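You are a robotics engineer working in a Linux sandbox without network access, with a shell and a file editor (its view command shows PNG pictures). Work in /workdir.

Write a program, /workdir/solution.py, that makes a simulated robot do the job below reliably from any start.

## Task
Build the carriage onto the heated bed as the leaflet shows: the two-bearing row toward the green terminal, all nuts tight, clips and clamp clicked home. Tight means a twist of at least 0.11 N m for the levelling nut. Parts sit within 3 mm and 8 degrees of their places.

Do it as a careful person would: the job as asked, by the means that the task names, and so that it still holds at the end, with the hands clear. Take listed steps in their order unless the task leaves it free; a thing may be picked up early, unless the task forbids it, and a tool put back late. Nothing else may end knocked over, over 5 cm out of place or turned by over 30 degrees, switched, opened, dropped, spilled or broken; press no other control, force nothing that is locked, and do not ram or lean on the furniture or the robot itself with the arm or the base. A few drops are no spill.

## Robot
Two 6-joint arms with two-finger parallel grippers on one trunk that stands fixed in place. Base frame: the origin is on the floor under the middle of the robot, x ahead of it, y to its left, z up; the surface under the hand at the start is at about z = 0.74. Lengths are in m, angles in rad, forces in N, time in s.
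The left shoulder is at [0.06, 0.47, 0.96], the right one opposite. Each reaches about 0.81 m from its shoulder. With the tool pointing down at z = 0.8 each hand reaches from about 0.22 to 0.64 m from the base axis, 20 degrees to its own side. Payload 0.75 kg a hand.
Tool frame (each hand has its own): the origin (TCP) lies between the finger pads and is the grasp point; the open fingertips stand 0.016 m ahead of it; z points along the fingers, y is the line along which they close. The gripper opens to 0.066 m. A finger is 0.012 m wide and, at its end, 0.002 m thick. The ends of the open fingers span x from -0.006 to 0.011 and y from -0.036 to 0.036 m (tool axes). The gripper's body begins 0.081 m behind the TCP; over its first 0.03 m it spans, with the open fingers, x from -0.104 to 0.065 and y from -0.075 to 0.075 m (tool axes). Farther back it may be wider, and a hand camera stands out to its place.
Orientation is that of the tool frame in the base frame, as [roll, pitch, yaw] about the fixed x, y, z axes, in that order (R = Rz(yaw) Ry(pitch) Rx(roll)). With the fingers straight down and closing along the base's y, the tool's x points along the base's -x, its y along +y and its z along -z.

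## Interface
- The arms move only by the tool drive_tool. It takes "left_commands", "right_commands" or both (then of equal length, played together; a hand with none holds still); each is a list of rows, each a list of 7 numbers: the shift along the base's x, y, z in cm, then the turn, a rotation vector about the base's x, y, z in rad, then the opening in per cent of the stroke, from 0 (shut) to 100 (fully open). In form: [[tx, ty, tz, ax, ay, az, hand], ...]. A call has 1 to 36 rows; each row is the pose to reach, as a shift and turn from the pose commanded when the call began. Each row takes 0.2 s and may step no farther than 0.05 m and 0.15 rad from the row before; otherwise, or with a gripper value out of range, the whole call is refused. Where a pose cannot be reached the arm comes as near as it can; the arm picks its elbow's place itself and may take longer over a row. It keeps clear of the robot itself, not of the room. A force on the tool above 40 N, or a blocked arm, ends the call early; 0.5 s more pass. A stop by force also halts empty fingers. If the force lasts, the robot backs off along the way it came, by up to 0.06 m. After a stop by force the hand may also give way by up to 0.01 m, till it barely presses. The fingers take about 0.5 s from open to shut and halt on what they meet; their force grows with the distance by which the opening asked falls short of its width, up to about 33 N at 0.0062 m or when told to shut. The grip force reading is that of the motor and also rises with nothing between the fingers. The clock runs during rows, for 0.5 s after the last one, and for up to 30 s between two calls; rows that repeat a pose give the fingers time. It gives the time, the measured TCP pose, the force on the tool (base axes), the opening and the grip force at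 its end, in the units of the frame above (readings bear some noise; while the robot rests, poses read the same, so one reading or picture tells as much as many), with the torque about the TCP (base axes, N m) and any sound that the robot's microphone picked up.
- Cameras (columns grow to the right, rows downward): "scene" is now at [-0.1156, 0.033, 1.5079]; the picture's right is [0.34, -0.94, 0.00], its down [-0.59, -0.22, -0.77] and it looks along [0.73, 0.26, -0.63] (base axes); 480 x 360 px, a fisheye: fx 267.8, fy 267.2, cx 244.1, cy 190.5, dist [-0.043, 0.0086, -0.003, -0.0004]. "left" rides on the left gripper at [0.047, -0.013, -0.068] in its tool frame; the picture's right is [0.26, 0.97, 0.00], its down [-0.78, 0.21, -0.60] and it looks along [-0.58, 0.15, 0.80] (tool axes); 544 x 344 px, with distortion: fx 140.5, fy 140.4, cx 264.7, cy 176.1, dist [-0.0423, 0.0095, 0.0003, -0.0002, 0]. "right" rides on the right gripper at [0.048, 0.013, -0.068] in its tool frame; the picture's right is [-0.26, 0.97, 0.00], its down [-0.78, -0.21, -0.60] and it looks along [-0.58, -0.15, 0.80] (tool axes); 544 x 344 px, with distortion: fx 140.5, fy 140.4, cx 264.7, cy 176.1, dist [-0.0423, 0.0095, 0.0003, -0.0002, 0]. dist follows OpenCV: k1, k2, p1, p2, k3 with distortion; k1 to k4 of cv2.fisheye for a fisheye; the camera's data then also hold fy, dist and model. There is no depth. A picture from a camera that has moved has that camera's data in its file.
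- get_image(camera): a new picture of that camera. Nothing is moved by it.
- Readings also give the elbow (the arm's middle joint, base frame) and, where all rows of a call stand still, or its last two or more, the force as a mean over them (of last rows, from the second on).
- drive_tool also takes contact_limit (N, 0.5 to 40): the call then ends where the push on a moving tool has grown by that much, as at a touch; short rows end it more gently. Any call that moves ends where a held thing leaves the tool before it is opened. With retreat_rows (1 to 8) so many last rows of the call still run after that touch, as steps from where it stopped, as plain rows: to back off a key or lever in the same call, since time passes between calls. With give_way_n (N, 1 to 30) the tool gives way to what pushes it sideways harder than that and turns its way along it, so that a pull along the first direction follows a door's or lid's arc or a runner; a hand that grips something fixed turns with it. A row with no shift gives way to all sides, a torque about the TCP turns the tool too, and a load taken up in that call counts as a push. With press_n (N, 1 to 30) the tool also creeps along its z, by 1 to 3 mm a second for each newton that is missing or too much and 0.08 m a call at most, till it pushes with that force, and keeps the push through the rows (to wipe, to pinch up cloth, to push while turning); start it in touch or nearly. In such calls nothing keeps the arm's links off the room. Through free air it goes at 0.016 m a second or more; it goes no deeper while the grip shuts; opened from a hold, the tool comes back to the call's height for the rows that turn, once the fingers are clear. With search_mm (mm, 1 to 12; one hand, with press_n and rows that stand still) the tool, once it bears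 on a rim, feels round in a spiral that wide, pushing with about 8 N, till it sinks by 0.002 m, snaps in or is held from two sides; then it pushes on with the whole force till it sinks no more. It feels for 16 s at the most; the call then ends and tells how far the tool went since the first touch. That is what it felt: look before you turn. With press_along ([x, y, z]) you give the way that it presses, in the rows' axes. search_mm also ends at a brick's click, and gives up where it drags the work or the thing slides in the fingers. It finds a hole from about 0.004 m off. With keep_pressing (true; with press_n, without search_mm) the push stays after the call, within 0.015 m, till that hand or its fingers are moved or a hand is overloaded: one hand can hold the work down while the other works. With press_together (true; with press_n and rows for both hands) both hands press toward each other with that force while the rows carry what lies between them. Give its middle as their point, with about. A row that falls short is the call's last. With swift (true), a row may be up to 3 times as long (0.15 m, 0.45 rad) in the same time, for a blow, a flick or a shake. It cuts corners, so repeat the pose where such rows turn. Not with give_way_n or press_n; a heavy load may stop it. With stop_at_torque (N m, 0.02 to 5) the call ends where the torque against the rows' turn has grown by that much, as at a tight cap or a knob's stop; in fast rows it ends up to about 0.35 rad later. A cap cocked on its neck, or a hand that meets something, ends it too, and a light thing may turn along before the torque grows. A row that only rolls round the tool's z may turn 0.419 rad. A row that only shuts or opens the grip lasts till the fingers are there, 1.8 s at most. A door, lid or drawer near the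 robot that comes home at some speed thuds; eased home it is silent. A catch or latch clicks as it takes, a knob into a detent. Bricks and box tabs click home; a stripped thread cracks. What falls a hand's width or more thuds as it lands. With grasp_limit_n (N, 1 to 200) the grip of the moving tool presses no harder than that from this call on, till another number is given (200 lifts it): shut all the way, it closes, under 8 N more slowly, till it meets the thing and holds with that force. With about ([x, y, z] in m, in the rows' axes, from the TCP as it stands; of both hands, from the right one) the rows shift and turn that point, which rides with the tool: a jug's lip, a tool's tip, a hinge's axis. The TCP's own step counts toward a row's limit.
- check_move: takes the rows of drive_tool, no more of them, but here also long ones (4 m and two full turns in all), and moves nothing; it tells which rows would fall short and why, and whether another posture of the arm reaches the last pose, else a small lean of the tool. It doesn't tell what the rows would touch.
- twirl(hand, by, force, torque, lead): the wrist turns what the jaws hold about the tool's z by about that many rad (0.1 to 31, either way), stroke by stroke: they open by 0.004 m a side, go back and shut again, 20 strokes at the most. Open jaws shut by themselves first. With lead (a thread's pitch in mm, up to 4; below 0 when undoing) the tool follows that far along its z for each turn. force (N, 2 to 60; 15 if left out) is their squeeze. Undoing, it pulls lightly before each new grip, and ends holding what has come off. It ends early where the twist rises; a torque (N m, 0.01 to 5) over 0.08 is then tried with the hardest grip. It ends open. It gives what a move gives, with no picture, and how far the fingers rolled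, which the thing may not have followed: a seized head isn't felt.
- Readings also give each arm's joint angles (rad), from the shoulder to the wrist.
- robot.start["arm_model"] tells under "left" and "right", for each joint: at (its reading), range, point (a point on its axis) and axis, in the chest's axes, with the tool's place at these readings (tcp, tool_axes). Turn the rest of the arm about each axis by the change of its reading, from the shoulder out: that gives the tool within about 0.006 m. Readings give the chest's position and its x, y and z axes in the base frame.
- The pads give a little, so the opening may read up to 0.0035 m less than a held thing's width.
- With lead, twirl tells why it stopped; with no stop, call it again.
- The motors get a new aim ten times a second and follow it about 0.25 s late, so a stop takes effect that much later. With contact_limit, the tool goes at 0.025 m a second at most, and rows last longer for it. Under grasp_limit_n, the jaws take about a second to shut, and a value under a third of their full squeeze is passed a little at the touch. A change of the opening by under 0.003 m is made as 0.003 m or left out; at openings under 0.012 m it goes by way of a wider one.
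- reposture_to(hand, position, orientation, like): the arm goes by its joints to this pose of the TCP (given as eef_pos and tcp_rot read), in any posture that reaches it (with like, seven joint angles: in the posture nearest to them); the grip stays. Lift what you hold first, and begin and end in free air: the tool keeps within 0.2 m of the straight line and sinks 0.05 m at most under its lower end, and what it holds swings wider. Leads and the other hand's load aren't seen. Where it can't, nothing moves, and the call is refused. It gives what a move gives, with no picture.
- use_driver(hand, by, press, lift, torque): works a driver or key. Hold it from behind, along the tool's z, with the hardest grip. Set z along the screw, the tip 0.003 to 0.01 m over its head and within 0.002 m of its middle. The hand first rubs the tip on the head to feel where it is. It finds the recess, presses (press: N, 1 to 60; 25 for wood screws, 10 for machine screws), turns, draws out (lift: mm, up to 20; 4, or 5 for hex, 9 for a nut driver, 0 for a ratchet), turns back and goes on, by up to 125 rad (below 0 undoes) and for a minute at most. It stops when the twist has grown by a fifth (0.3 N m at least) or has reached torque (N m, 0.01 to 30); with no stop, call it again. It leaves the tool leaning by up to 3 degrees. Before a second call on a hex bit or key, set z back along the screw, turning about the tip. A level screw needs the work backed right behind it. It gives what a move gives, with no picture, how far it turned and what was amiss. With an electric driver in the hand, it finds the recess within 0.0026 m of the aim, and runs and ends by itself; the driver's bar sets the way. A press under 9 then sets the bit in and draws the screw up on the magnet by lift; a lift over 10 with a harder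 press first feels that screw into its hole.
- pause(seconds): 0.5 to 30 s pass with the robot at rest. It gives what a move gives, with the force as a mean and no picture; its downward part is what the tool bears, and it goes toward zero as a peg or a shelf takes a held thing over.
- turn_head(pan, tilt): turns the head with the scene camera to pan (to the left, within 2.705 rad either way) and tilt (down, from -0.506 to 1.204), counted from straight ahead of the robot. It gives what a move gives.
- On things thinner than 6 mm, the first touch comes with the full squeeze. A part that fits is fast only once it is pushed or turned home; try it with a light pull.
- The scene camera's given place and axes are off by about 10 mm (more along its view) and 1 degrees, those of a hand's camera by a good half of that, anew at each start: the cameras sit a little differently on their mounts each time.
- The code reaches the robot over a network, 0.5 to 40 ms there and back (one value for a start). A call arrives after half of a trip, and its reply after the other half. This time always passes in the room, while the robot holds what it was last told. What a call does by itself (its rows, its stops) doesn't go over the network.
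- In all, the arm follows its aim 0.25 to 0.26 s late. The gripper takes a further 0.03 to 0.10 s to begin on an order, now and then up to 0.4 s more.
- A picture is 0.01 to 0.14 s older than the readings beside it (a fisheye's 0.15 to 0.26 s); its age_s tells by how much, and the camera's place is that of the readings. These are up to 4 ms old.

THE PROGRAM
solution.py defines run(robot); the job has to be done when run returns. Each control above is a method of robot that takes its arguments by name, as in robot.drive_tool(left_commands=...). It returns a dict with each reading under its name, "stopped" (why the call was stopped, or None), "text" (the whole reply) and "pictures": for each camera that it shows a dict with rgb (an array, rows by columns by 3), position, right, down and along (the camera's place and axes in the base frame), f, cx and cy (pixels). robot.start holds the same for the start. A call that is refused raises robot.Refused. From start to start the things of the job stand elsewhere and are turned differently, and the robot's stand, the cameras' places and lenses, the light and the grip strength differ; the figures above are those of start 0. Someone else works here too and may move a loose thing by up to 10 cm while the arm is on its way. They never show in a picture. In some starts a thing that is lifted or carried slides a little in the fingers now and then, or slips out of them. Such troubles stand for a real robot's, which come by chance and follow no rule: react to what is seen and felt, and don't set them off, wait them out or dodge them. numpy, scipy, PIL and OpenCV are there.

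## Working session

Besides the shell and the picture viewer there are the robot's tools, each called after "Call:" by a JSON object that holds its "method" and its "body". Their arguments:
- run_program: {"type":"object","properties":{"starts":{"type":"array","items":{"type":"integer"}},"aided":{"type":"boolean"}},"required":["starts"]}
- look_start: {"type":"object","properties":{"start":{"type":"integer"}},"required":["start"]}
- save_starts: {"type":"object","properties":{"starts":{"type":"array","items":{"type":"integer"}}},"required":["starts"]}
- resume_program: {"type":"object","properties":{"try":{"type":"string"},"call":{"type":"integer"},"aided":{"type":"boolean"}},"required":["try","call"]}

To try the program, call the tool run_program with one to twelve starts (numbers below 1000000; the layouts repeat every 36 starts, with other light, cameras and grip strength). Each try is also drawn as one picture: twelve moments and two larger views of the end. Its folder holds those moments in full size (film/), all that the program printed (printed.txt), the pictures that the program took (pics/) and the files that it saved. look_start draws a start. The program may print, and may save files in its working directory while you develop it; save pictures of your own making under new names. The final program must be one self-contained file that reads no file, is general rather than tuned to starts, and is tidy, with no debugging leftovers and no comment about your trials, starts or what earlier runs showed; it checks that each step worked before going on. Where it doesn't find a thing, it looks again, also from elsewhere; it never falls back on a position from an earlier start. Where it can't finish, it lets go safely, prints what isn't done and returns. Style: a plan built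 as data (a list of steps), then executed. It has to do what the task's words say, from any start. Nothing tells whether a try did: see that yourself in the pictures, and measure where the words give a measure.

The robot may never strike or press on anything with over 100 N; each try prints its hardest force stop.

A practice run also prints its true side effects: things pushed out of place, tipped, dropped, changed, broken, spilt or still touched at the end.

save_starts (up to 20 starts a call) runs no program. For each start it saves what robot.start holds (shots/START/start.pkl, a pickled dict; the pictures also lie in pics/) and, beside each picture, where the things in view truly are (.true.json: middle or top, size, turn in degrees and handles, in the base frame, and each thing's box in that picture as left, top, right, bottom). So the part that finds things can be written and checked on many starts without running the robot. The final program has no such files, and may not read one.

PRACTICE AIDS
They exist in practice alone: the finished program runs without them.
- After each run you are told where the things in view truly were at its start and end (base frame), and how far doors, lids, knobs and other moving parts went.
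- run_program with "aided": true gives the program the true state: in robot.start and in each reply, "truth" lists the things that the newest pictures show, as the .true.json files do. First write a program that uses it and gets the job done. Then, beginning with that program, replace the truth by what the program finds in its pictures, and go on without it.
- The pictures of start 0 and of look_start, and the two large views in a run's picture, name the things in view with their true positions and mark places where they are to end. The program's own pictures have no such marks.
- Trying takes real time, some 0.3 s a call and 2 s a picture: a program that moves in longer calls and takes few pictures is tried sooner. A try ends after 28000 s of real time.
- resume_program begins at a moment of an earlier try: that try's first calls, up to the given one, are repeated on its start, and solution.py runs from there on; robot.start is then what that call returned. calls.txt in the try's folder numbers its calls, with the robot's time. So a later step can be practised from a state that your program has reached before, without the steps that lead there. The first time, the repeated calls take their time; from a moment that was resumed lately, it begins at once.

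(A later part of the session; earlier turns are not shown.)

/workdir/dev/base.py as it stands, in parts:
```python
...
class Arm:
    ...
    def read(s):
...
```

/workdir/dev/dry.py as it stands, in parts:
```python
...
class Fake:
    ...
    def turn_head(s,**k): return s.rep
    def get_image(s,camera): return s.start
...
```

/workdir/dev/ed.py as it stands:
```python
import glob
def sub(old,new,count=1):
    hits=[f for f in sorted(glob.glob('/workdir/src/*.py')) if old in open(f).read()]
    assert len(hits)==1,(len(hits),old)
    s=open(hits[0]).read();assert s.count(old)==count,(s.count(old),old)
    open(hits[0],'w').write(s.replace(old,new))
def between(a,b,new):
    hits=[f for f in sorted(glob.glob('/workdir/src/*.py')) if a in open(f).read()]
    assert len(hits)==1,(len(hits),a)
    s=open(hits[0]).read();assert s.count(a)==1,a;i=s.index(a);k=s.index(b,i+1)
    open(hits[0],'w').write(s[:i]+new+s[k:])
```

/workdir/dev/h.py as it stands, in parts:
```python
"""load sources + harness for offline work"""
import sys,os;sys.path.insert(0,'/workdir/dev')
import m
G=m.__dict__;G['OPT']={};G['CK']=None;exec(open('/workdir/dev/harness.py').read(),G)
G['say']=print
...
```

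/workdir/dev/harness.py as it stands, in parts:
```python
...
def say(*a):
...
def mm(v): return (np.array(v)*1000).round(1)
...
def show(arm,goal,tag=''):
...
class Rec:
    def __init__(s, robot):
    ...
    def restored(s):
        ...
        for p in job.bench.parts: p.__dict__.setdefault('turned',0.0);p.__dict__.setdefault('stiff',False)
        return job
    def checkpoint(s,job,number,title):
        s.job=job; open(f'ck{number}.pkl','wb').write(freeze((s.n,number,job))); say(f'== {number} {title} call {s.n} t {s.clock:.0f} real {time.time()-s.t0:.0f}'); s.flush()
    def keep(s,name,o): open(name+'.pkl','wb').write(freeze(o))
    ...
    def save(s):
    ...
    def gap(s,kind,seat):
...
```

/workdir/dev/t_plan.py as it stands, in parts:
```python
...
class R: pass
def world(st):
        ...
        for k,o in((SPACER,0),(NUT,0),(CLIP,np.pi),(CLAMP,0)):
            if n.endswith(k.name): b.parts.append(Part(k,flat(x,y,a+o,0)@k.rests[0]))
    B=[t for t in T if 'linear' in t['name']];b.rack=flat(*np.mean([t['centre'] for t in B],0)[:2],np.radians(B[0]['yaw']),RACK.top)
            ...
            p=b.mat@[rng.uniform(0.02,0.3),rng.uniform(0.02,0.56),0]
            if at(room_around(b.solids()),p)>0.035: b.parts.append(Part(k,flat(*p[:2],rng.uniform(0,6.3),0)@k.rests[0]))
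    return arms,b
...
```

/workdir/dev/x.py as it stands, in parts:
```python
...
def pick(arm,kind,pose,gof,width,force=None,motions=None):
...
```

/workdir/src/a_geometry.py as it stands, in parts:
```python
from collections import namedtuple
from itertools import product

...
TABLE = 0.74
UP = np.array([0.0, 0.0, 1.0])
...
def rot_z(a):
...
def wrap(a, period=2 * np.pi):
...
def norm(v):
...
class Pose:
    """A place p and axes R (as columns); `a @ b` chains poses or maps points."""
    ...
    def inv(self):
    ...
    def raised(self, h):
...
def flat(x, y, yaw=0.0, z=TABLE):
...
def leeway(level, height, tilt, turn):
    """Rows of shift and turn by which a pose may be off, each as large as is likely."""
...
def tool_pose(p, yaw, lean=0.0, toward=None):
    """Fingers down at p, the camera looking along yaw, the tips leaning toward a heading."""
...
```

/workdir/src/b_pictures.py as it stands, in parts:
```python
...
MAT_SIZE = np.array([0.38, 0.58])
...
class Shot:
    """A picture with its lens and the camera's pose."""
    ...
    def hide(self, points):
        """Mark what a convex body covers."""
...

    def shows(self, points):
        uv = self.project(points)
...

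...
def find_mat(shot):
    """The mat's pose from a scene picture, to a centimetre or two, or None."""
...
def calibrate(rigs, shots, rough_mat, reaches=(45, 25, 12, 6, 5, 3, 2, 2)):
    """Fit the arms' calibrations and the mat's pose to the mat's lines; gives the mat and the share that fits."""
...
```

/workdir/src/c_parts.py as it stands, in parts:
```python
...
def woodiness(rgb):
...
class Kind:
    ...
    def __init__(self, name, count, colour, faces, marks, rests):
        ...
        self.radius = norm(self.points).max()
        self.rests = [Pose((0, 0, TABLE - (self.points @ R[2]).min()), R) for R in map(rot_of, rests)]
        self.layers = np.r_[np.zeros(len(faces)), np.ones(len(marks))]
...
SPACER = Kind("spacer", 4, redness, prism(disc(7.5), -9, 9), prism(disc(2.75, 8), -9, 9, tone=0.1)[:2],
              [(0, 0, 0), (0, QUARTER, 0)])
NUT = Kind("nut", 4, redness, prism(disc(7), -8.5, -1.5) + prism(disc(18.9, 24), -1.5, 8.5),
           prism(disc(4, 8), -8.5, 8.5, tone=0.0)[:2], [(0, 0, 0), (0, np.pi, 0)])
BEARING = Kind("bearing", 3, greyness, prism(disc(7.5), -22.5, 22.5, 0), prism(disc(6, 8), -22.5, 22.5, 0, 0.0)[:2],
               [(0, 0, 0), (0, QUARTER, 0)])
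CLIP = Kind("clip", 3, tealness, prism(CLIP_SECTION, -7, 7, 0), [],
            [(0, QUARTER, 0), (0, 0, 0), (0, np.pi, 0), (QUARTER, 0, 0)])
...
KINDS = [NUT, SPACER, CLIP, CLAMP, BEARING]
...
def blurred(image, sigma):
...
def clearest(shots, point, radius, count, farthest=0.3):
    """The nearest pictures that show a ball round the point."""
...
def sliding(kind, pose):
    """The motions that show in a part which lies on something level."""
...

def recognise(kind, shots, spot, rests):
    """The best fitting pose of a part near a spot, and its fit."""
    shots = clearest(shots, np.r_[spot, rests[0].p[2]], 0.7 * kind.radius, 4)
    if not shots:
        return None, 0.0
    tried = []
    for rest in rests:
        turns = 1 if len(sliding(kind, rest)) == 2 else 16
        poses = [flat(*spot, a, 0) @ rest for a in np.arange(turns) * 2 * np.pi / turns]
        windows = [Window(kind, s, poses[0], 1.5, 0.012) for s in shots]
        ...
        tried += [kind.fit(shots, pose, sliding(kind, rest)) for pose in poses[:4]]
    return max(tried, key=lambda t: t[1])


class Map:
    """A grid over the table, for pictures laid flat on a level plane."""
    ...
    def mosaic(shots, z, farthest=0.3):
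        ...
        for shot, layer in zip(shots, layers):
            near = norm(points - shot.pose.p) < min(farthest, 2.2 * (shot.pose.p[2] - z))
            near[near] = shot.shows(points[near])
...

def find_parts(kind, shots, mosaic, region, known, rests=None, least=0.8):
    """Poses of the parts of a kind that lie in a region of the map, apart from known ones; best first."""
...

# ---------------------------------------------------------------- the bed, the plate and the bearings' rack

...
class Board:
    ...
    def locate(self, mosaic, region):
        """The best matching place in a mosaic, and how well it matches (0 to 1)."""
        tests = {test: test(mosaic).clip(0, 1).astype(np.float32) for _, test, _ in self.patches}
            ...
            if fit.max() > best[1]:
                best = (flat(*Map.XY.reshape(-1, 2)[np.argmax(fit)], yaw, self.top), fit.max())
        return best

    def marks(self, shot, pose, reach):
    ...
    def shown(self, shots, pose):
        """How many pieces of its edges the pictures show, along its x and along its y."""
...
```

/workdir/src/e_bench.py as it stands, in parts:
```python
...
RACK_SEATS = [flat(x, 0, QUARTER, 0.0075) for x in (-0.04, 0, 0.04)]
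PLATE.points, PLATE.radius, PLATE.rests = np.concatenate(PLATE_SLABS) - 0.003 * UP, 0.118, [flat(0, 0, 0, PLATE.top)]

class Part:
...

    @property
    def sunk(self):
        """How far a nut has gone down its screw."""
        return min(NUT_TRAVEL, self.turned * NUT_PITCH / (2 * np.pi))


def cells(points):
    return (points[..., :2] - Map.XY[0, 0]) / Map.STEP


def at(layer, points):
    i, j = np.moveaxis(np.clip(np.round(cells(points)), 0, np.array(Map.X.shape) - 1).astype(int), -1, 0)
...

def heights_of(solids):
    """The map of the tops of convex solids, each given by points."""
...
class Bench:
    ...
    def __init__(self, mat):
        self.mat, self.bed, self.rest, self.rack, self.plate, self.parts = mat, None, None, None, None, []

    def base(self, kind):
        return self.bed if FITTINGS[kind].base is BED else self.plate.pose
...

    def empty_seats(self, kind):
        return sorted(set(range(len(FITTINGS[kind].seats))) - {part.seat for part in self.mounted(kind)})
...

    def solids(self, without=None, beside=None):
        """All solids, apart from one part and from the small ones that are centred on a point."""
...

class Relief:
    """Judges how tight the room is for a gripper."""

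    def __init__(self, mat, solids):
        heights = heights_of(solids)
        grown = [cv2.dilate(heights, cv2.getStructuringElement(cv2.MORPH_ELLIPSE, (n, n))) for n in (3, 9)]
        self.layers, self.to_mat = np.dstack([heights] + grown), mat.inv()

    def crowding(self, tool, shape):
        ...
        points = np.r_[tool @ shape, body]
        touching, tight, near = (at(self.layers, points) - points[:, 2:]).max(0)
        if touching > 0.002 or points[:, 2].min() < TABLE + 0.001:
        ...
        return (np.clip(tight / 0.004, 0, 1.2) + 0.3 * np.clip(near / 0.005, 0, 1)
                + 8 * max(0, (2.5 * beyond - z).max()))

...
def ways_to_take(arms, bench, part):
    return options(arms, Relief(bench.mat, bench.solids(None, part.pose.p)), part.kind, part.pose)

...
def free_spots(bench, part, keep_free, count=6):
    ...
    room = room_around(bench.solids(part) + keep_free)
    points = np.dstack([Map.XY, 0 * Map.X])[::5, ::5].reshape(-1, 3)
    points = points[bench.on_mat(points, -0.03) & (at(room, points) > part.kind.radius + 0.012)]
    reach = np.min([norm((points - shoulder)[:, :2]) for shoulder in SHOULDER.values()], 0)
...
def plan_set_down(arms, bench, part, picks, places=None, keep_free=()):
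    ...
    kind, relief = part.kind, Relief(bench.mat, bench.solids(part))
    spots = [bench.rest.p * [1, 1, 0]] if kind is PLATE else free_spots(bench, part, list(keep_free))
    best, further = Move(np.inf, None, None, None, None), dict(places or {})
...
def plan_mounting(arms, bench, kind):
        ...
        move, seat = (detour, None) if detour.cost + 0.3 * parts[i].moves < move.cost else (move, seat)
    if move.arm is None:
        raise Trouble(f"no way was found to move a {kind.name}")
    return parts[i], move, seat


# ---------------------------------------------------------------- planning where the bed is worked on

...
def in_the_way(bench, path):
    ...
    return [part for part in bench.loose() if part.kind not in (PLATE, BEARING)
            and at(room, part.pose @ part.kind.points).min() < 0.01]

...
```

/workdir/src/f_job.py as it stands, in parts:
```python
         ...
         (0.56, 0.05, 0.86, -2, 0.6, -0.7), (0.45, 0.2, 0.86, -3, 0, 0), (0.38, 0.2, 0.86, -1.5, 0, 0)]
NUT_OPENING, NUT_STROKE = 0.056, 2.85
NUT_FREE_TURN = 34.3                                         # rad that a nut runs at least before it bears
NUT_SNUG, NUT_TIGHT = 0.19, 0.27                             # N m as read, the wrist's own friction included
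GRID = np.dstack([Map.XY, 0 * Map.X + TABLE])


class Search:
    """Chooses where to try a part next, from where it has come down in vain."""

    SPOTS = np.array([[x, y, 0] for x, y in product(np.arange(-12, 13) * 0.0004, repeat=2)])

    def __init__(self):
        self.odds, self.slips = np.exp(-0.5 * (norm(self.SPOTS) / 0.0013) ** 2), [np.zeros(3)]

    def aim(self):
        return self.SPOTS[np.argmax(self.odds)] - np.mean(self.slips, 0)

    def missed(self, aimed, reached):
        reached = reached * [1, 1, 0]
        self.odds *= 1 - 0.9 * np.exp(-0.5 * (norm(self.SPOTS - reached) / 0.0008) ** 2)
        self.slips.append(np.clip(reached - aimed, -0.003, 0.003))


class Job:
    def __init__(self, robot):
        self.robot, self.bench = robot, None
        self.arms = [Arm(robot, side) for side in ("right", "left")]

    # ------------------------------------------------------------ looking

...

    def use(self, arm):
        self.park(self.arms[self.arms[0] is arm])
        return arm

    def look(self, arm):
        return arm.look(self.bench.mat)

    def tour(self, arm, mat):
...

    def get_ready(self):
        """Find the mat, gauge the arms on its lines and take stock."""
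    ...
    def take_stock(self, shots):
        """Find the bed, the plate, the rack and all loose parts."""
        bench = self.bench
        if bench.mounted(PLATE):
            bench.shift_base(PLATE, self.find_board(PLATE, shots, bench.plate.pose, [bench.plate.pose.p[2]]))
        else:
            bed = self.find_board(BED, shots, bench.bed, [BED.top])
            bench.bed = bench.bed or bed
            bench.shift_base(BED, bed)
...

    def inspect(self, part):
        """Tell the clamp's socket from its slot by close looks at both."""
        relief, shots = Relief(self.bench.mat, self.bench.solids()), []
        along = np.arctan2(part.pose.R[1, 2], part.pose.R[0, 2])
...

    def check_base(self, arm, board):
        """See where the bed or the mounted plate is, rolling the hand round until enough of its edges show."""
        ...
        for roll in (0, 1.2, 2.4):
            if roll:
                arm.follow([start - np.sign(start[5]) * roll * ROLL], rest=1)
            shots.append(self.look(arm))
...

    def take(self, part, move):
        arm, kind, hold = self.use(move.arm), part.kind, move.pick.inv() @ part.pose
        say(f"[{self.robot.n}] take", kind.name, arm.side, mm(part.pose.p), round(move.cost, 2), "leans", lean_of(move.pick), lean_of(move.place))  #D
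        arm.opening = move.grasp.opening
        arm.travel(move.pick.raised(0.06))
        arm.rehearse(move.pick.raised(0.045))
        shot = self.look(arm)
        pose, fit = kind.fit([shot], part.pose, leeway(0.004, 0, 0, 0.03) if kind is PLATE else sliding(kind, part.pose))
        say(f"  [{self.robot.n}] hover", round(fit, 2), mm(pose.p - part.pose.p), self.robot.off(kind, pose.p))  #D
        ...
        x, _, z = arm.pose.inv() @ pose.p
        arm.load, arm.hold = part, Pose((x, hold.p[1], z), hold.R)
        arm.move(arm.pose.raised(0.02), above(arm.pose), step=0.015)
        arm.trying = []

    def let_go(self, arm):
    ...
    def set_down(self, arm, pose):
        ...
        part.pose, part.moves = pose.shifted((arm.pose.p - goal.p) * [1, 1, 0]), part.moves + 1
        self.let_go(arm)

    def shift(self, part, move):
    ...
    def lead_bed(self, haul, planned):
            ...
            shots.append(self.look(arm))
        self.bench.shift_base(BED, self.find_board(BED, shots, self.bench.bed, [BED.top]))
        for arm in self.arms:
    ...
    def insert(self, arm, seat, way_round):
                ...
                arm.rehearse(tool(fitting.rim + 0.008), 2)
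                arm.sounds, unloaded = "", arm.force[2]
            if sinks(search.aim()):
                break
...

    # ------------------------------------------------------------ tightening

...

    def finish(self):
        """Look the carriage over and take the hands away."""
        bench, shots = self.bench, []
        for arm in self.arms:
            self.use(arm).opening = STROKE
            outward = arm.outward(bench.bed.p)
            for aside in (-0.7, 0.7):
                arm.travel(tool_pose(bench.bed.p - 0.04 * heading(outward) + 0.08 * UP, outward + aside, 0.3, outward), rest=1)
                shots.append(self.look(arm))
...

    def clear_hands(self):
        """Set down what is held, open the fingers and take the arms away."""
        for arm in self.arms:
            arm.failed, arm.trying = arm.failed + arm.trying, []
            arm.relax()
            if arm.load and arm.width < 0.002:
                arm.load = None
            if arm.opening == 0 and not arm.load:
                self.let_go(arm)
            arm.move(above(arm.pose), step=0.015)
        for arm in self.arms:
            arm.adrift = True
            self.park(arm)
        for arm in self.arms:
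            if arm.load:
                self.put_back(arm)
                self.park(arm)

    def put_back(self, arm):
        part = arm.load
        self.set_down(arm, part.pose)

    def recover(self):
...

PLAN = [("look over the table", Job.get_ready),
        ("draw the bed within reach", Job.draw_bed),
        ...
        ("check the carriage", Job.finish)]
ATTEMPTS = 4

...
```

View /tmp/m.png

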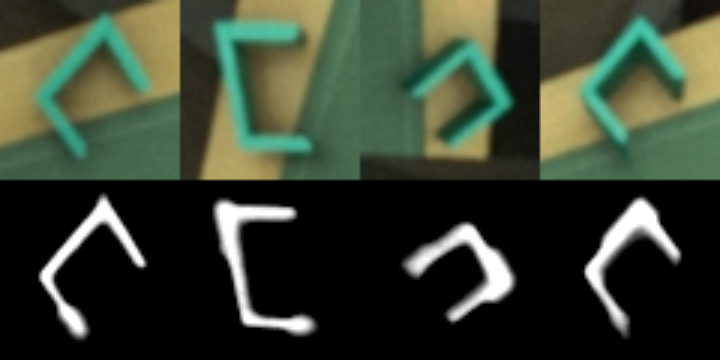

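```bash
cd /workdir; python3 -c "
import pickle;S=pickle.load(open('shots/0/start.pkl','rb'));m=S['arm_model']['right'];print([j['range'] for j in m['joints']] if 'joints' in m else m)" | cut -c1-400
cat > /tmp/e.py <<'E'
import sys,re;sys.path.insert(0,'/workdir/dev')
from ed import *
sub("from collections import namedtuple\n","from collections import Counter, namedtuple\nfrom copy import copy\n")
sub('''    def shows(self, points):''','''    def covered(self, bodies):
        """A copy in which these convex bodies are marked."""
        shot = copy(self)
        for points in bodies:
            shot.hide(points)
        return shot

    def shows(self, points):''')
# ---- finding parts
sub("""    return max(tried, key=lambda t: t[1])
""","""    return max((kind.fit(shots, pose, sliding(kind, pose)) for pose, _ in best_first(tried)[:3]), key=lambda t: t[1])
""")
sub('''def recognise(kind, shots, spot, rests):
    """The best fitting pose of a part near a spot, and its fit."""
    shots = clearest(shots, np.r_[spot, rests[0].p[2]], 0.7 * kind.radius, 4)
    if not shots:
        return None, 0.0
''','''def best_first(fits):
    return sorted(fits, key=lambda fit: -fit[1])


def recognise(kind, shots, spot, rests):
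    """The best fitting pose of a part that lies near a spot, and its fit."""
    shots = clearest(shots, spot + rests[0].p, 0.7 * kind.radius, 4)
    if not shots:
        return Pose(spot) @ rests[0], 0.0
''')
sub("poses = [flat(*spot, a, 0) @ rest for","poses = [Pose(spot, rot_z(a)) @ rest for")
sub("Pose((0, 0, TABLE - (self.points @ R[2]).min()), R)","Pose(-(self.points @ R[2]).min() * UP, R)")
sub("PLATE.points, PLATE.radius, PLATE.rests = np.concatenate(PLATE_SLABS) - 0.003 * UP, 0.118, [flat(0, 0, 0, PLATE.top)]",
    "PLATE.points, PLATE.radius, PLATE.rests = np.concatenate(PLATE_SLABS) - 0.003 * UP, 0.118, [Pose()]")
sub("spots = [bench.rest.p * [1, 1, 0]] if kind","spots = [bench.rest.p] if kind")
sub("""    points = np.dstack([Map.XY, 0 * Map.X])[::5, ::5].reshape(-1, 3)
""","""    points = GRID[::5, ::5].reshape(-1, 3)
""")
sub("GRID = np.dstack([Map.XY, 0 * Map.X + TABLE])\n","")
sub("< min(farthest, 2.2 * (shot.pose.p[2] - z))","< np.minimum(farthest, 2.2 * (shot.pose.p[2] - z))")
between("def find_parts(","# ---------------------------------------------------------------- the bed, the plate",'''GRID = np.dstack([Map.XY, 0 * Map.X + TABLE])


def at(layer, points):
    i, j = np.moveaxis(np.clip(np.round(cells(points)), 0, np.array(Map.X.shape) - 1).astype(int), -1, 0)
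    return layer[i, j]


def cells(points):
    return (points[..., :2] - Map.XY[0, 0]) / Map.STEP


def find_parts(kind, shots, mosaic, floor, region, rests):
    """Poses and fits of what looks like parts of a kind in a region of the map; best first."""
    blobs = blurred(np.clip(kind.colour(mosaic), 0, 30), 0.55 * kind.radius / Map.STEP) * region
    found = []
    for _ in range(kind.count + 8):
        if blobs.max() < (12 if kind is NUT else 1.5):
            break
        spot = np.dstack([Map.XY, floor]).reshape(-1, 3)[np.argmax(blobs)]
        blobs[norm(Map.XY - spot[:2]) < 1.5 * kind.radius] = 0
        found.append(recognise(kind, shots, spot, rests))
    return best_first(found)


''')
between("def cells(points):\n    return (points[..., :2] - Map.XY[0, 0]) / Map.STEP\n\n\ndef at(","def heights_of","")
# ---- bench
sub("""        self.mat, self.bed, self.rest, self.rack, self.plate, self.parts = mat, None, None, None, None, []
""","""        self.mat, self.bed, self.rest, self.rack, self.plate, self.parts = mat, None, None, None, None, []
        self.clutter = np.zeros(Map.X.shape, np.float32)
""")
between("    def solids(self, without","class Relief",'''    def slabs(self, without=None):
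        return [self.bed @ BED_SLAB, self.rest @ REST_SLAB, self.rack @ RACK_SLAB,
                *(self.plate.pose @ points for points in PLATE_SLABS if self.plate is not without)]

    def solids(self, without=None, beside=None):
        """All solids, apart from one part and from the small ones that are centred on a point."""
        small = [self.bed @ points for points in BED_FIXTURES]
        small += [self.plate.pose @ points for points in PLATE_FIXTURES if self.plate is not without]
        small += [part.body for part in self.parts if part not in (without, self.plate)]
        return self.slabs(without) + [points for points in small
                                      if beside is None or norm((points.mean(0) - beside)[:2]) > 0.008]

    def unclaimed(self, margin=0.005):
        """The map of the places where no known part lies."""
        return np.all([norm(Map.XY - part.pose.p[:2]) > part.kind.radius + margin
                       for part in self.parts if part.kind in KINDS] + [Map.X > 0], 0)

    def note_clutter(self, mosaic):
        """Mark what lies beside the mat and belongs to other work."""
        odd = norm(mosaic - cv2.medianBlur(mosaic.clip(0, 255).astype(np.uint8), 41)) > 45
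        odd &= ~self.on_mat(GRID, 0.035) & ~woodiness(mosaic) & self.unclaimed(0.008)
        self.clutter = (TABLE + 0.03) * cv2.morphologyEx(odd.astype(np.float32), cv2.MORPH_OPEN, np.ones((3, 3)))


''')
sub("""    @property
    def sunk(self):""","""    @property
    def body(self):
        return self.pose @ self.kind.points

    @property
    def sunk(self):""")
sub("at(room, part.pose @ part.kind.points)","at(room, part.body)")
sub("""    def __init__(self, mat, solids):
        heights""","""    def __init__(self, bench, solids):
        heights""")
sub("np.dstack([heights] + grown), mat.inv()","np.dstack([heights, *grown, bench.clutter]), bench.mat.inv()")
sub("touching, tight, near = ","touching, tight, near, clutter = ")
sub("                + 8 * max(0, (2.5","                + 2 * (clutter > 0) + 8 * max(0, (2.5")
for f in ('/workdir/src/e_bench.py','/workdir/src/f_job.py'):
    s=open(f).read();s=s.replace("Relief(bench.mat,","Relief(bench,").replace("Relief(self.bench.mat,","Relief(self.bench,");open(f,'w').write(s)
# ---- job: looking
between("    def use(self, arm):","    def look(self, arm):",'''    def use(self, arm):
        for other in self.arms:
            if other is not arm or arm.adrift:
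                self.park(other)
        return arm

''')
between("    def get_ready(self):","    def inspect(self",'''    def view(self, point, sides):
        """Pictures of a point from nearby, from that many sides."""
        relief, views, shots = Relief(self.bench, self.bench.solids()), [], []
        for arm, yaw, lean in product(self.arms, np.arange(12) * np.pi / 6, (0, 0.3, 0.6, 0.8)):
            pose = tool_pose(point, yaw, lean, arm.outward(point)) @ Pose((0.04, 0, -0.09 / np.cos(lean)))
            views.append((arm.strain(pose) + relief.crowding(pose, fingers(STROKE)) + 0.5 * lean, yaw, arm, pose))
        views = sorted((view for view in views if view[0] < 2), key=lambda view: view[0])
        while views and len(shots) < sides:
            _, yaw, arm, pose = views[0]
            self.use(arm).opening = STROKE
            arm.travel(pose, rest=1)
            shots.append(self.look(arm))
            views = [view for view in views if abs(wrap(view[1] - yaw)) > 1]
        return shots

    def spot_mat(self):
        for pan, tilt in ((0, 0.9), (0.3, 0.8), (-0.3, 0.8)):
            self.robot.turn_head(pan=pan, tilt=tilt)
            mat = find_mat(Shot(self.robot.get_image(camera="scene")["pictures"]["scene"]))
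            if mat:
                return mat
        raise Trouble("the mat is not in sight")

    def survey(self):
        """Free the hands, look over the table and take stock; the first time, gauge the arms on the mat's lines."""
        self.clear_hands()
        mat = self.bench.mat if self.bench else self.spot_mat()
        shots = {arm.side: self.tour(arm, mat) for arm in self.arms}
        if not self.bench:
            mat, share = calibrate([arm.rig for arm in self.arms], shots, mat)
            say("mat", mat.p, mat.yaw, share)  #D
            if share < 0.6:
                raise Trouble("the arms could not be gauged on the mat")
            self.bench = Bench(mat)
            self.robot.keep("survey", shots)  #D
        shots = sum(shots.values(), [])
        self.find_boards(shots)
        self.find_mounted(shots)
        self.find_loose(shots)

    def find_board(self, board, shots, last, tops=(0,)):
        """A board's pose: where it was last, or else wherever it shows, at one of these heights over its usual one."""
        fits = [board.fit(shots, last, leeway(0.005, 0, 0, 0.05))] if last else []
        for top in board.top + np.array(tops):
            if any(share > 0.55 for _, share in fits):
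                break
            guess = board.locate(Map.mosaic(shots, top)[0], self.bench.on_mat(GRID, 0.02))
            fits += [board.fit(shots, flat(*guess.p[:2], guess.yaw, top), leeway(0.01, 0, 0, 0.1))] if guess else []
        pose, share = max(fits, key=lambda fit: fit[1], default=(None, 0))
        if pose and share < 0.55 and len(tops) > 1:
            pose, share = board.fit(shots, pose, leeway(0.01, 0.01, 0.2, 0.1), (16, 9, 5, 3, 2))
        say("board", board.name, [round(f, 2) for _, f in fits], round(share, 2), pose and mm(pose.p), pose and self.robot.off(board, pose.p))  #D
        if share < 0.3:
            raise Trouble(f"the {board.name} is not in sight")
        return pose

    def find_boards(self, shots):
        bench = self.bench
        bench.rack = self.find_board(RACK, shots, bench.rack)
        if bench.mounted(PLATE):
            covered = [shot.covered(part.body for part in bench.mounted(NUT)) for shot in shots]
            seated = bench.plate.pose.p[2] - PLATE.top
            return bench.shift_base(PLATE, self.find_board(PLATE, covered, bench.plate.pose, [seated]))
        plate = self.find_board(PLATE, shots, bench.plate and bench.plate.pose, PLATE_FALLS if bench.rest else [0])
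        covered = [shot.covered(plate @ points for points in PLATE_SLABS) for shot in shots]
        bed = self.find_board(BED, covered, bench.bed)
        bench.plate, bench.rest, bench.bed = Part(PLATE, plate), bench.rest or plate, bench.bed or bed
        bench.shift_base(BED, bed)
        off = bench.seat(PLATE, 0).inv() @ plate
        if norm(off.p) < 0.004 and abs(off.yaw) < 0.05:
            bench.plate.seat = 0

    def find_mounted(self, shots):
        """See which seats are taken, as far as they are not built over."""
        bench, known = self.bench, {(part.kind, part.seat): part for part in self.bench.mounted()}
        built_over = {SPACER: range(4) if bench.plate.seat == 0 else (),
                      BEARING: [part.seat for part in bench.mounted(CLIP)]}
        bench.parts = [bench.plate]
        for kind in KINDS if bench.plate.seat == 0 else [SPACER]:
            for seat in range(kind.count):
                part, pose = known.get((kind, seat)), bench.seat(kind, seat)
                near = clearest(shots, pose.p, 0.7 * kind.radius, 4)
                if near and seat not in built_over.get(kind, ()):
                    found, fit = kind.fit(near, pose, leeway(0.003, 0.002, 0, 0))
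                    if part or fit > 0.6: say("stock seat", kind.name, seat, round(fit, 2), mm(found.p - pose.p))  #D
                    there = fit > 0.72 and norm((found.p - pose.p)[:2]) < 0.005 and found.p[2] < pose.p[2] + 0.004
                    part = (part or Part(kind, pose, seat)) if there else None
                bench.parts += [part] if part else []

    def find_loose(self, shots):
        """Find the parts that are not mounted: on the mat as they usually lie, then farther afield and any way up."""
        bench, floor = self.bench, np.maximum(heights_of(self.bench.slabs()), TABLE)
        in_rack = [BEARING.fit(clearest(shots, pose.p, 0.015, 4), pose, leeway(0.002, 0, 0, 0))
                   for pose in (bench.rack @ seat for seat in RACK_SEATS)]
        say("stock rack", [round(f, 2) for _, f in in_rack])  #D
        bench.parts += [Part(BEARING, pose) for pose, fit in best_first(in_rack)[:bench.missing(BEARING)] if fit > 0.6]
        x, y, _ = np.moveaxis(bench.mat.inv() @ GRID, 2, 0)
        for thorough in (False, True):
            if not any(map(bench.missing, KINDS)):
                break
            shots = shots + [shot for spot in FRINGE * thorough for shot in self.view(bench.mat @ spot, 1)]
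            mosaic = Map.mosaic(shots, floor + 0.01)[0]
            region = (x > -0.04) & ((x < 0.39) | (x < 0.55) & (blurred(woodiness(mosaic), 10) > 0.3))
            region &= np.abs(y - MAT_SIZE[1] / 2) < MAT_SIZE[1] / 2 + (0.2 if thorough else 0.045)
            for kind in filter(bench.missing, KINDS):
                where = region & bench.unclaimed() & ((room_around(bench.slabs()) > 0.004) | (kind is not BEARING))
                found = find_parts(kind, shots, mosaic, floor, where, kind.rests if thorough else kind.rests[:1])
                say("stock", kind.name, bench.missing(kind), [(round(f, 2), *mm(p.p)[:2], self.robot.off(kind, p.p)) for p, f in found if f > 0.6])  #D
                for pose, fit in found[:bench.missing(kind) + 3]:
                    if thorough and bench.missing(kind) and fit < SURE:
                        spot = np.r_[pose.p[:2], at(floor, pose.p)]
                        pose, fit = recognise(kind, self.view(spot, 2), spot, kind.rests)
                        say("stock close", kind.name, round(fit, 2), mm(pose.p), self.robot.off(kind, pose.p))  #D
                    likely = SURE if not thorough else 0.75 if kind is BEARING else 0.87
                    if bench.missing(kind) and fit > likely and at(bench.unclaimed(-0.005), pose.p):
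                        bench.parts.append(Part(kind, pose))
            bench.note_clutter(mosaic)

''')
sub("""    def empty_seats(self, kind):""","""    def missing(self, kind):
        return kind.count - sum(part.kind is kind for part in self.parts)

    def empty_seats(self, kind):""")
sub("NUT_OPENING, NUT_STROKE =","""FRINGE = [(0.1, -0.1, 0), (0.25, -0.1, 0), (0.37, -0.09, 0), (0.44, 0.04, 0), (0.1, 0.6, 0), (0.28, 0.6, 0)]
SURE = 0.92                                                  # a fit that needs no second look
PLATE_FALLS = (0, 0.0078, 0.0258, -0.0142)                   # its rest, its seat, the screws' tips, the table
NUT_OPENING, NUT_STROKE =""")
sub('''        """The best matching place in a mosaic, and how well it matches (0 to 1)."""''','''        """The best matching place in a mosaic, or None."""''')
sub("""yaw, self.top), fit.max())
        return best
""","""yaw, self.top), fit.max())
        return best[0]
""")
between("    def check_base(self, arm, board):","        if roll:\n            arm.follow([start])",'''    def check_base(self, arm):
        """See where the mounted plate or else the bed is, rolling the hand round until enough of its edges show."""
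        bench, shots, start = self.bench, [], arm.joints
        board, last = (PLATE, bench.plate.pose) if bench.mounted(PLATE) else (BED, bench.bed)
        covers = [part.body for part in bench.mounted() if part.kind is not (SPACER if board is PLATE else None)
                  and part.kind is not PLATE]
        for roll in (0, 1.2, 2.4):
            if roll:
                arm.follow([start - np.sign(start[5]) * roll * ROLL], rest=1)
            load = [arm.pose @ arm.hold @ arm.load.kind.points] if arm.load else []
            shots.append(self.look(arm).covered(covers + load))
            if board.shown(shots, last).min() >= 8 and board.shown(shots, last).sum() >= 22:
                break
''')
sub("""[part.body for part in bench.mounted() if part.kind is not (SPACER if board is PLATE else None)
                  and part.kind is not PLATE]""","""[part.body for part in bench.mounted() if part.pose.p[2] > last.p[2] and part.kind is not PLATE]""")
s=open('/workdir/src/f_job.py').read();s=re.sub(r'check_base\((\S+), (BED|fitting.base)\)',r'check_base(\1)',s);open('/workdir/src/f_job.py','w').write(s)
sub("self.find_board(BED, shots, self.bench.bed, [BED.top])","self.find_board(BED, shots, self.bench.bed)")
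# ---- grasp / lift, pressing
sub('''    def take(self, part, move):
        arm, kind''','''    def take(self, part, move):
        self.grasp(part, move)
        move.arm.move(move.arm.pose.raised(0.02), above(move.arm.pose), step=0.015)

    def grasp(self, part, move):
        if move.arm is None:
            raise Trouble(f"no way was found to take a {part.kind.name}")
        arm, kind''')
sub("""        arm.move(arm.pose.raised(0.02), above(arm.pose), step=0.015)
        arm.trying = []
""","")
sub("""        arm.load, arm.hold = part, Pose((x, hold.p[1], z), hold.R)
""","""        arm.load, arm.hold, arm.trying = part, Pose((x, hold.p[1], z), hold.R), []
""")
sub("""        if move.arm is None:
            raise Trouble(f"no way was found to move a {part.kind.name}")
        pose = move.place @ move.pick.inv() @ part.pose
        self.take(part, move)
        self.set_down(move.arm, pose)
""","""        before = part.pose
        self.take(part, move)
        self.set_down(move.arm, move.place @ move.pick.inv() @ before)
""")
sub("""        bench = self.bench
        for _ in range(8):
            if len(bench.mounted(kind)) >= count:""","""        bench = self.bench
        for part in bench.mounted(kind):
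            if FITTINGS[kind].clicks and not part.tight:
                self.press_again(part)
        for _ in range(8):
            if len(bench.mounted(kind)) >= count:""")
between("        self.let_go(arm)\n        part.pose, part.seat","    # ------------------------------------------------------------ tightening",'''        part.pose, part.seat, part.tight = bench.seat(kind, seat), seat, fitting.clicks
        self.let_go(arm)
        self.check_seated(part, self.look(arm))

    def press_home(self, arm, unloaded):
        """Press harder step by step until the part clicks; gives whether it did."""
        arm.sounds = ""
        for _ in range(10):
            if arm.sounds or arm.force[2] - unloaded > 28 or norm(arm.force) > 33:
                break
            arm.press(4)
            say(f"  [{self.robot.n}] press F", (arm.force[2] - unloaded).round(1), mm(arm.pose.p), arm.sounds)  #D
        arm.relax()
        return max(map(arm.sounds.rfind, ("snap", "click"))) > arm.sounds.rfind("pop")

    def press_again(self, part):
        """Make sure of a part that sits on its seat but was not heard to click."""
        ways = ways_to_mount(self.arms, self.bench, part.kind, part.pose)
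        move = cheapest(part.kind, ways, ways)
        self.grasp(part, move)
        self.press_home(move.arm, move.arm.force[2])
        part.tight = True
        self.let_go(move.arm)

    def check_seated(self, part, shot):
        kind = part.kind
        pose, fit = kind.fit([shot], part.pose, leeway(0.003, 0.001, 0, 0.02) if kind is PLATE else leeway(0.004, 0, 0, 0))
        say(f"  [{self.robot.n}] seated", kind.name, round(fit, 2), mm(pose.p - part.pose.p), self.robot.gap(kind, part.seat))  #D
        if fit < (0.4 if kind is PLATE else 0.65) or norm(pose.p - part.pose.p) > 0.004:
            part.seat = None if kind is PLATE else part.seat
            raise Trouble(f"a {kind.name} does not sit on its seat")
        if kind is PLATE:
            part.pose = pose

''')
sub("""                arm.sounds, unloaded = "", arm.force[2]
""","""                unloaded = arm.force[2]
""")
between("    def finish(self):","    def clear_hands(self):",'''    def finish(self):
        """Look the carriage over and take the hands away."""
        self.find_mounted(self.view(self.bench.plate.pose.p, 4))
        self.clear_hands()
        for kind in filter(self.bench.missing, KINDS):
            raise Trouble(f"a {kind.name} is missing from the carriage")

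''')
between("    def clear_hands(self):","PLAN = [",'''    def clear_hands(self):
        """Let go of what is mounted, put back what is not, and take the arms away."""
        for arm in self.arms:
            arm.failed, arm.trying = arm.failed + arm.trying, []
            if arm.load and (arm.width < 0.002 or arm.load.seat is not None):
                arm.load = None
            if arm.opening == 0:
                arm.relax()
            if arm.opening == 0 and not arm.load:
                self.let_go(arm)
            if arm.pose.p[2] < TRAVEL - 0.01:
                arm.move(above(arm.pose), step=0.015)
        for arm in self.arms:
            arm.adrift = True
            self.park(arm)
        for arm in self.arms:
            if arm.load:
                self.set_down(arm, arm.load.pose)
                self.park(arm)


''')
sub('Job.get_ready)','Job.survey)')
s=open('/workdir/src/f_job.py').read();s=s[:s.index("ATTEMPTS = 4")]+'''ATTEMPTS = 5


def run(robot):
    """Work through the plan. After any trouble it is taken from the top: steps whose work still holds pass at once."""
    robot = Rec(robot)  #D
    job, failures, number = robot.restored() or Job(robot), Counter(), robot.first  #D
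    #F job, failures, number = Job(robot), Counter(), 0
    while number < len(PLAN) and max(failures.values(), default=0) < ATTEMPTS:
        title, action, *details = PLAN[number]
        robot.checkpoint(job, number, title)  #D
        if number >= robot.last: return robot.save()  #D
        try:
            action(job, *details)
            number += 1
        except Exception as trouble:
            print(f"{title}: {trouble}")
            if not isinstance(trouble, Trouble): say(traceback.format_exc())  #D
            say(f"TROUBLE [{robot.n}] {title}: {trouble}")  #D
            if robot.strict: return robot.save()  #D
            failures[number] += 1
            number = 0
    if number == len(PLAN):
        print("The carriage is built.")
        return robot.save()  #D
        #F return
    try:
        job.clear_hands()
    except Exception as trouble:
        print(f"The hands could not be taken away: {trouble}")
    print("Not done:", "; ".join(step[0] for step in PLAN[max(failures):]))
    robot.save()  #D
'''
open('/workdir/src/f_job.py','w').write(s)
s=open('/workdir/dev/harness.py').read()
s=s.replace("        s.job=job; open(f'ck","        if number<=s.__dict__.get('top',-1): return\n        s.top=number; s.job=job; open(f'ck").replace("        return job\n","        job.bench.__dict__.setdefault('clutter',np.zeros(Map.X.shape,np.float32))\n        return job\n")
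open('/workdir/dev/harness.py','w').write(s)
s=open('/workdir/dev/h.py').read().replace("    return j\n","    if j.bench: j.bench.__dict__.setdefault('clutter',np.zeros(Map.X.shape,np.float32))\n    return j\n");open('/workdir/dev/h.py','w').write(s)
s=open('/workdir/dev/t_plan.py').read().replace("flat(x,y,a+o,0)@k.rests","flat(x,y,a+o)@k.rests").replace("rng.uniform(0,6.3),0)@k.rests","rng.uniform(0,6.3))@k.rests");open('/workdir/dev/t_plan.py','w').write(s)
E
python3 /tmp/e.py; python3 build.py; grep -n "rests" src/*.py | cut -c1-170; cat dev/m.py
```

```text
{'at': [0.66846, -0.03403, 0.0, 1.55369, 0.00087, 1.64218, 0.66462], 'range': [[-3.05433, 3.05433], [-1.81514, 1.22173], [0.0, 0.0], [0.03491, 3.10669], [-3.05433, 3.05433], [-1.8326, 2.19911], [-3.05433, 3.05433]], 'point': [[0.06, -0.47, -0.0481], [0.06, -0.47, 0.0], [0.06, -0.47, 0.0], [0.0987, -0.4394, 0.3019], [0.2554, -0.3157, 0.3121], [0.3338, -0.2538, 0.3172], [0.3321, -0.255, 0.2125]], 'a
src/c_parts.py:54:    def __init__(self, name, count, colour, faces, marks, rests):
src/c_parts.py:58:        self.rests = [Pose(-(self.points @ R[2]).min() * UP, R) for R in map(rot_of, rests)]
src/c_parts.py:180:def recognise(kind, shots, spot, rests):
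src/c_parts.py:182:    shots = clearest(shots, spot + rests[0].p, 0.7 * kind.radius, 4)
src/c_parts.py:184:        return Pose(spot) @ rests[0], 0.0
src/c_parts.py:186:    for rest in rests:
src/c_parts.py:229:def find_parts(kind, shots, mosaic, floor, region, rests):
src/c_parts.py:238:        found.append(recognise(kind, shots, spot, rests))
src/e_bench.py:70:PLATE.points, PLATE.radius, PLATE.rests = np.concatenate(PLATE_SLABS) - 0.003 * UP, 0.118, [Pose()]
src/e_bench.py:250:    for rest in kind.rests[1::-1] if places and FITTINGS[kind].clicks else kind.rests[:1]:
src/f_job.py:177:                found = find_parts(kind, shots, mosaic, floor, where, kind.rests if thorough else kind.rests[:1])
src/f_job.py:182:                        pose, fit = recognise(kind, self.view(spot, 2), spot, kind.rests)
import sys,pickle,os
import glob
for _f in sorted(glob.glob('/workdir/src/*.py')): exec(compile(open(_f).read(),_f,'exec'))
np.set_printoptions(precision=4,suppress=True,linewidth=160)
def shots005():
    f='/tmp/s005.pkl'
    if not os.path.exists(f):
        import t_cal
        d,P,rigs,shots,mat,share,cov,m0=t_cal.load('005_start0',0)
        out={s:[(e[5],sh.pose.p,sh.pose.R,sh.joints) for e,sh in zip([e for e in P if e[1]==s],shots[s])] for s in shots}
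        pickle.dump((out,(mat.p,mat.R)),open(f,'wb'))
    out,m=pickle.load(open(f,'rb'));mat=Pose(*m)
    S={s:[Shot(p,Pose(a,b),q) for p,a,b,q in out[s]] for s in out}
    for s in S:
        for sh in S[s]: sh.balance(mat)
    return S,mat
def ortho(shot,frame,x0,x1,y0,y1,res,z=0,grid=10,gain=1.0,gamma=1.0):
    """mm; picture right = frame x, up = frame y"""
    xs=np.arange(x0,x1,res);ys=np.arange(y1,y0,-res)
    X,Y=np.meshgrid(xs,ys);P=frame@(np.dstack([X,Y,0*X+z])/1000)
    uv=shot.project(P).astype(np.float32)
    im=cv2.remap(shot.rgb,uv[...,0],uv[...,1],cv2.INTER_CUBIC)
    im=(np.clip(im*gain/255,0,1)**gamma*255).astype(np.uint8).copy()
    if grid:
        for g in np.arange(np.ceil(x0/grid)*grid,x1,grid):
            c=int(round((g-x0)/res)); cv2.line(im,(c,0),(c,6),(255,255,0)); cv2.putText(im,'%d'%g,(c-8,17),0,0.33,(255,255,0))
            for h in np.arange(np.ceil(y0/grid)*grid,y1,grid): im[min(int(round((y1-h)/res)),len(im)-1),min(c,im.shape[1]-1)]=(255,0,255)
        for h in np.arange(np.ceil(y0/grid)*grid,y1,grid):
            r=int(round((y1-h)/res)); cv2.line(im,(0,r),(6,r),(255,255,0)); cv2.putText(im,'%d'%h,(8,r+4),0,0.33,(255,255,0))
    return im
def tile(ims,cols,out='/tmp/m.png'):
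    h=max(i.shape[0] for i in ims);w=max(i.shape[1] for i in ims)
    ims=[cv2.copyMakeBorder(np.clip(i,0,255).astype(np.uint8),0,h-i.shape[0]+2,0,w-i.shape[1]+2,0) for i in ims]
    while len(ims)%cols: ims.append(np.zeros_like(ims[0]))
    cv2.imwrite(out,np.vstack([np.hstack(ims[i:i+cols]) for i in range(0,len(ims),cols)])[...,::-1])
def virtual(shot,target,half,px=400,gain=1.0,gamma=1.0,lines=(),up=UP):
    """perspective view from the shot's camera centred on target; half = half width at the target, m"""
    d=np.array(target)-shot.pose.p;r=norm(d);z=d/r;x=np.cross(z,up);x/=norm(x);y=np.cross(z,x)
    a=np.linspace(-half,half,px);X,Y=np.meshgrid(a,a)
    P=np.array(target)+X[...,None]*x+Y[...,None]*y
    uv=shot.project(P).astype(np.float32)
    im=cv2.remap(shot.rgb,uv[...,0],uv[...,1],cv2.INTER_CUBIC)
    im=(np.clip(im*gain/255,0,1)**gamma*255).astype(np.uint8).copy()
    for L,col in lines:
        c=(np.asarray(L)-shot.pose.p)@np.stack([x,y,z],1);n=(c[...,:2]/c[...,2:]*r+half)/(2*half)*(px-1)
        for e in n: cv2.polylines(im,[np.round(e*16).astype(np.int32)],False,col,1,cv2.LINE_AA,4)
    return im
def box_edges(lo,hi):
    import itertools
    c=np.array(list(itertools.product(*zip(lo,hi))),float)
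    return np.array([(a,b) for a,b in itertools.combinations(c,2) if (a!=b).sum()==1])
def from_run(run,ck):
    """calibrated shots of a recorded run: {call: Shot}"""
    n,st,extra=pickle.load(open(ck if '/' in ck else f'/workdir/runs/{run}/{ck}','rb'))
    rigs={}
    for s,d in st.items():
        r=Calibration.__new__(Calibration);r.side=s;r.nominal=Pose(*d['nom']);r.set(d['x']);rigs[s]=r
    start,log=pickle.load(open(f'/workdir/runs/{run}/rec.pkl','rb'))
    last=start;S={};mat=flat(*extra['mat']) if 'mat' in extra else None
    for n,name,kw,r,t in log:
        if 'left_eef_pos' in r: last=r
        if name=='get_image' and kw['camera']!='scene':
            s=kw['camera'];q=inverse(s,read_pose(last,s));sh=Shot(r['pictures'][s],rigs[s].camera(q),q);sh.side=s;sh.tool=rigs[s].tool(q);sh.truth=r.get('truth');sh.width=last[s+'_width']
            if mat: sh.balance(mat)
            for sg in(-1,1): sh.hide(sh.tool@finger(sh.width,sg))
            S[n]=sh
    return S,rigs,mat,log
```

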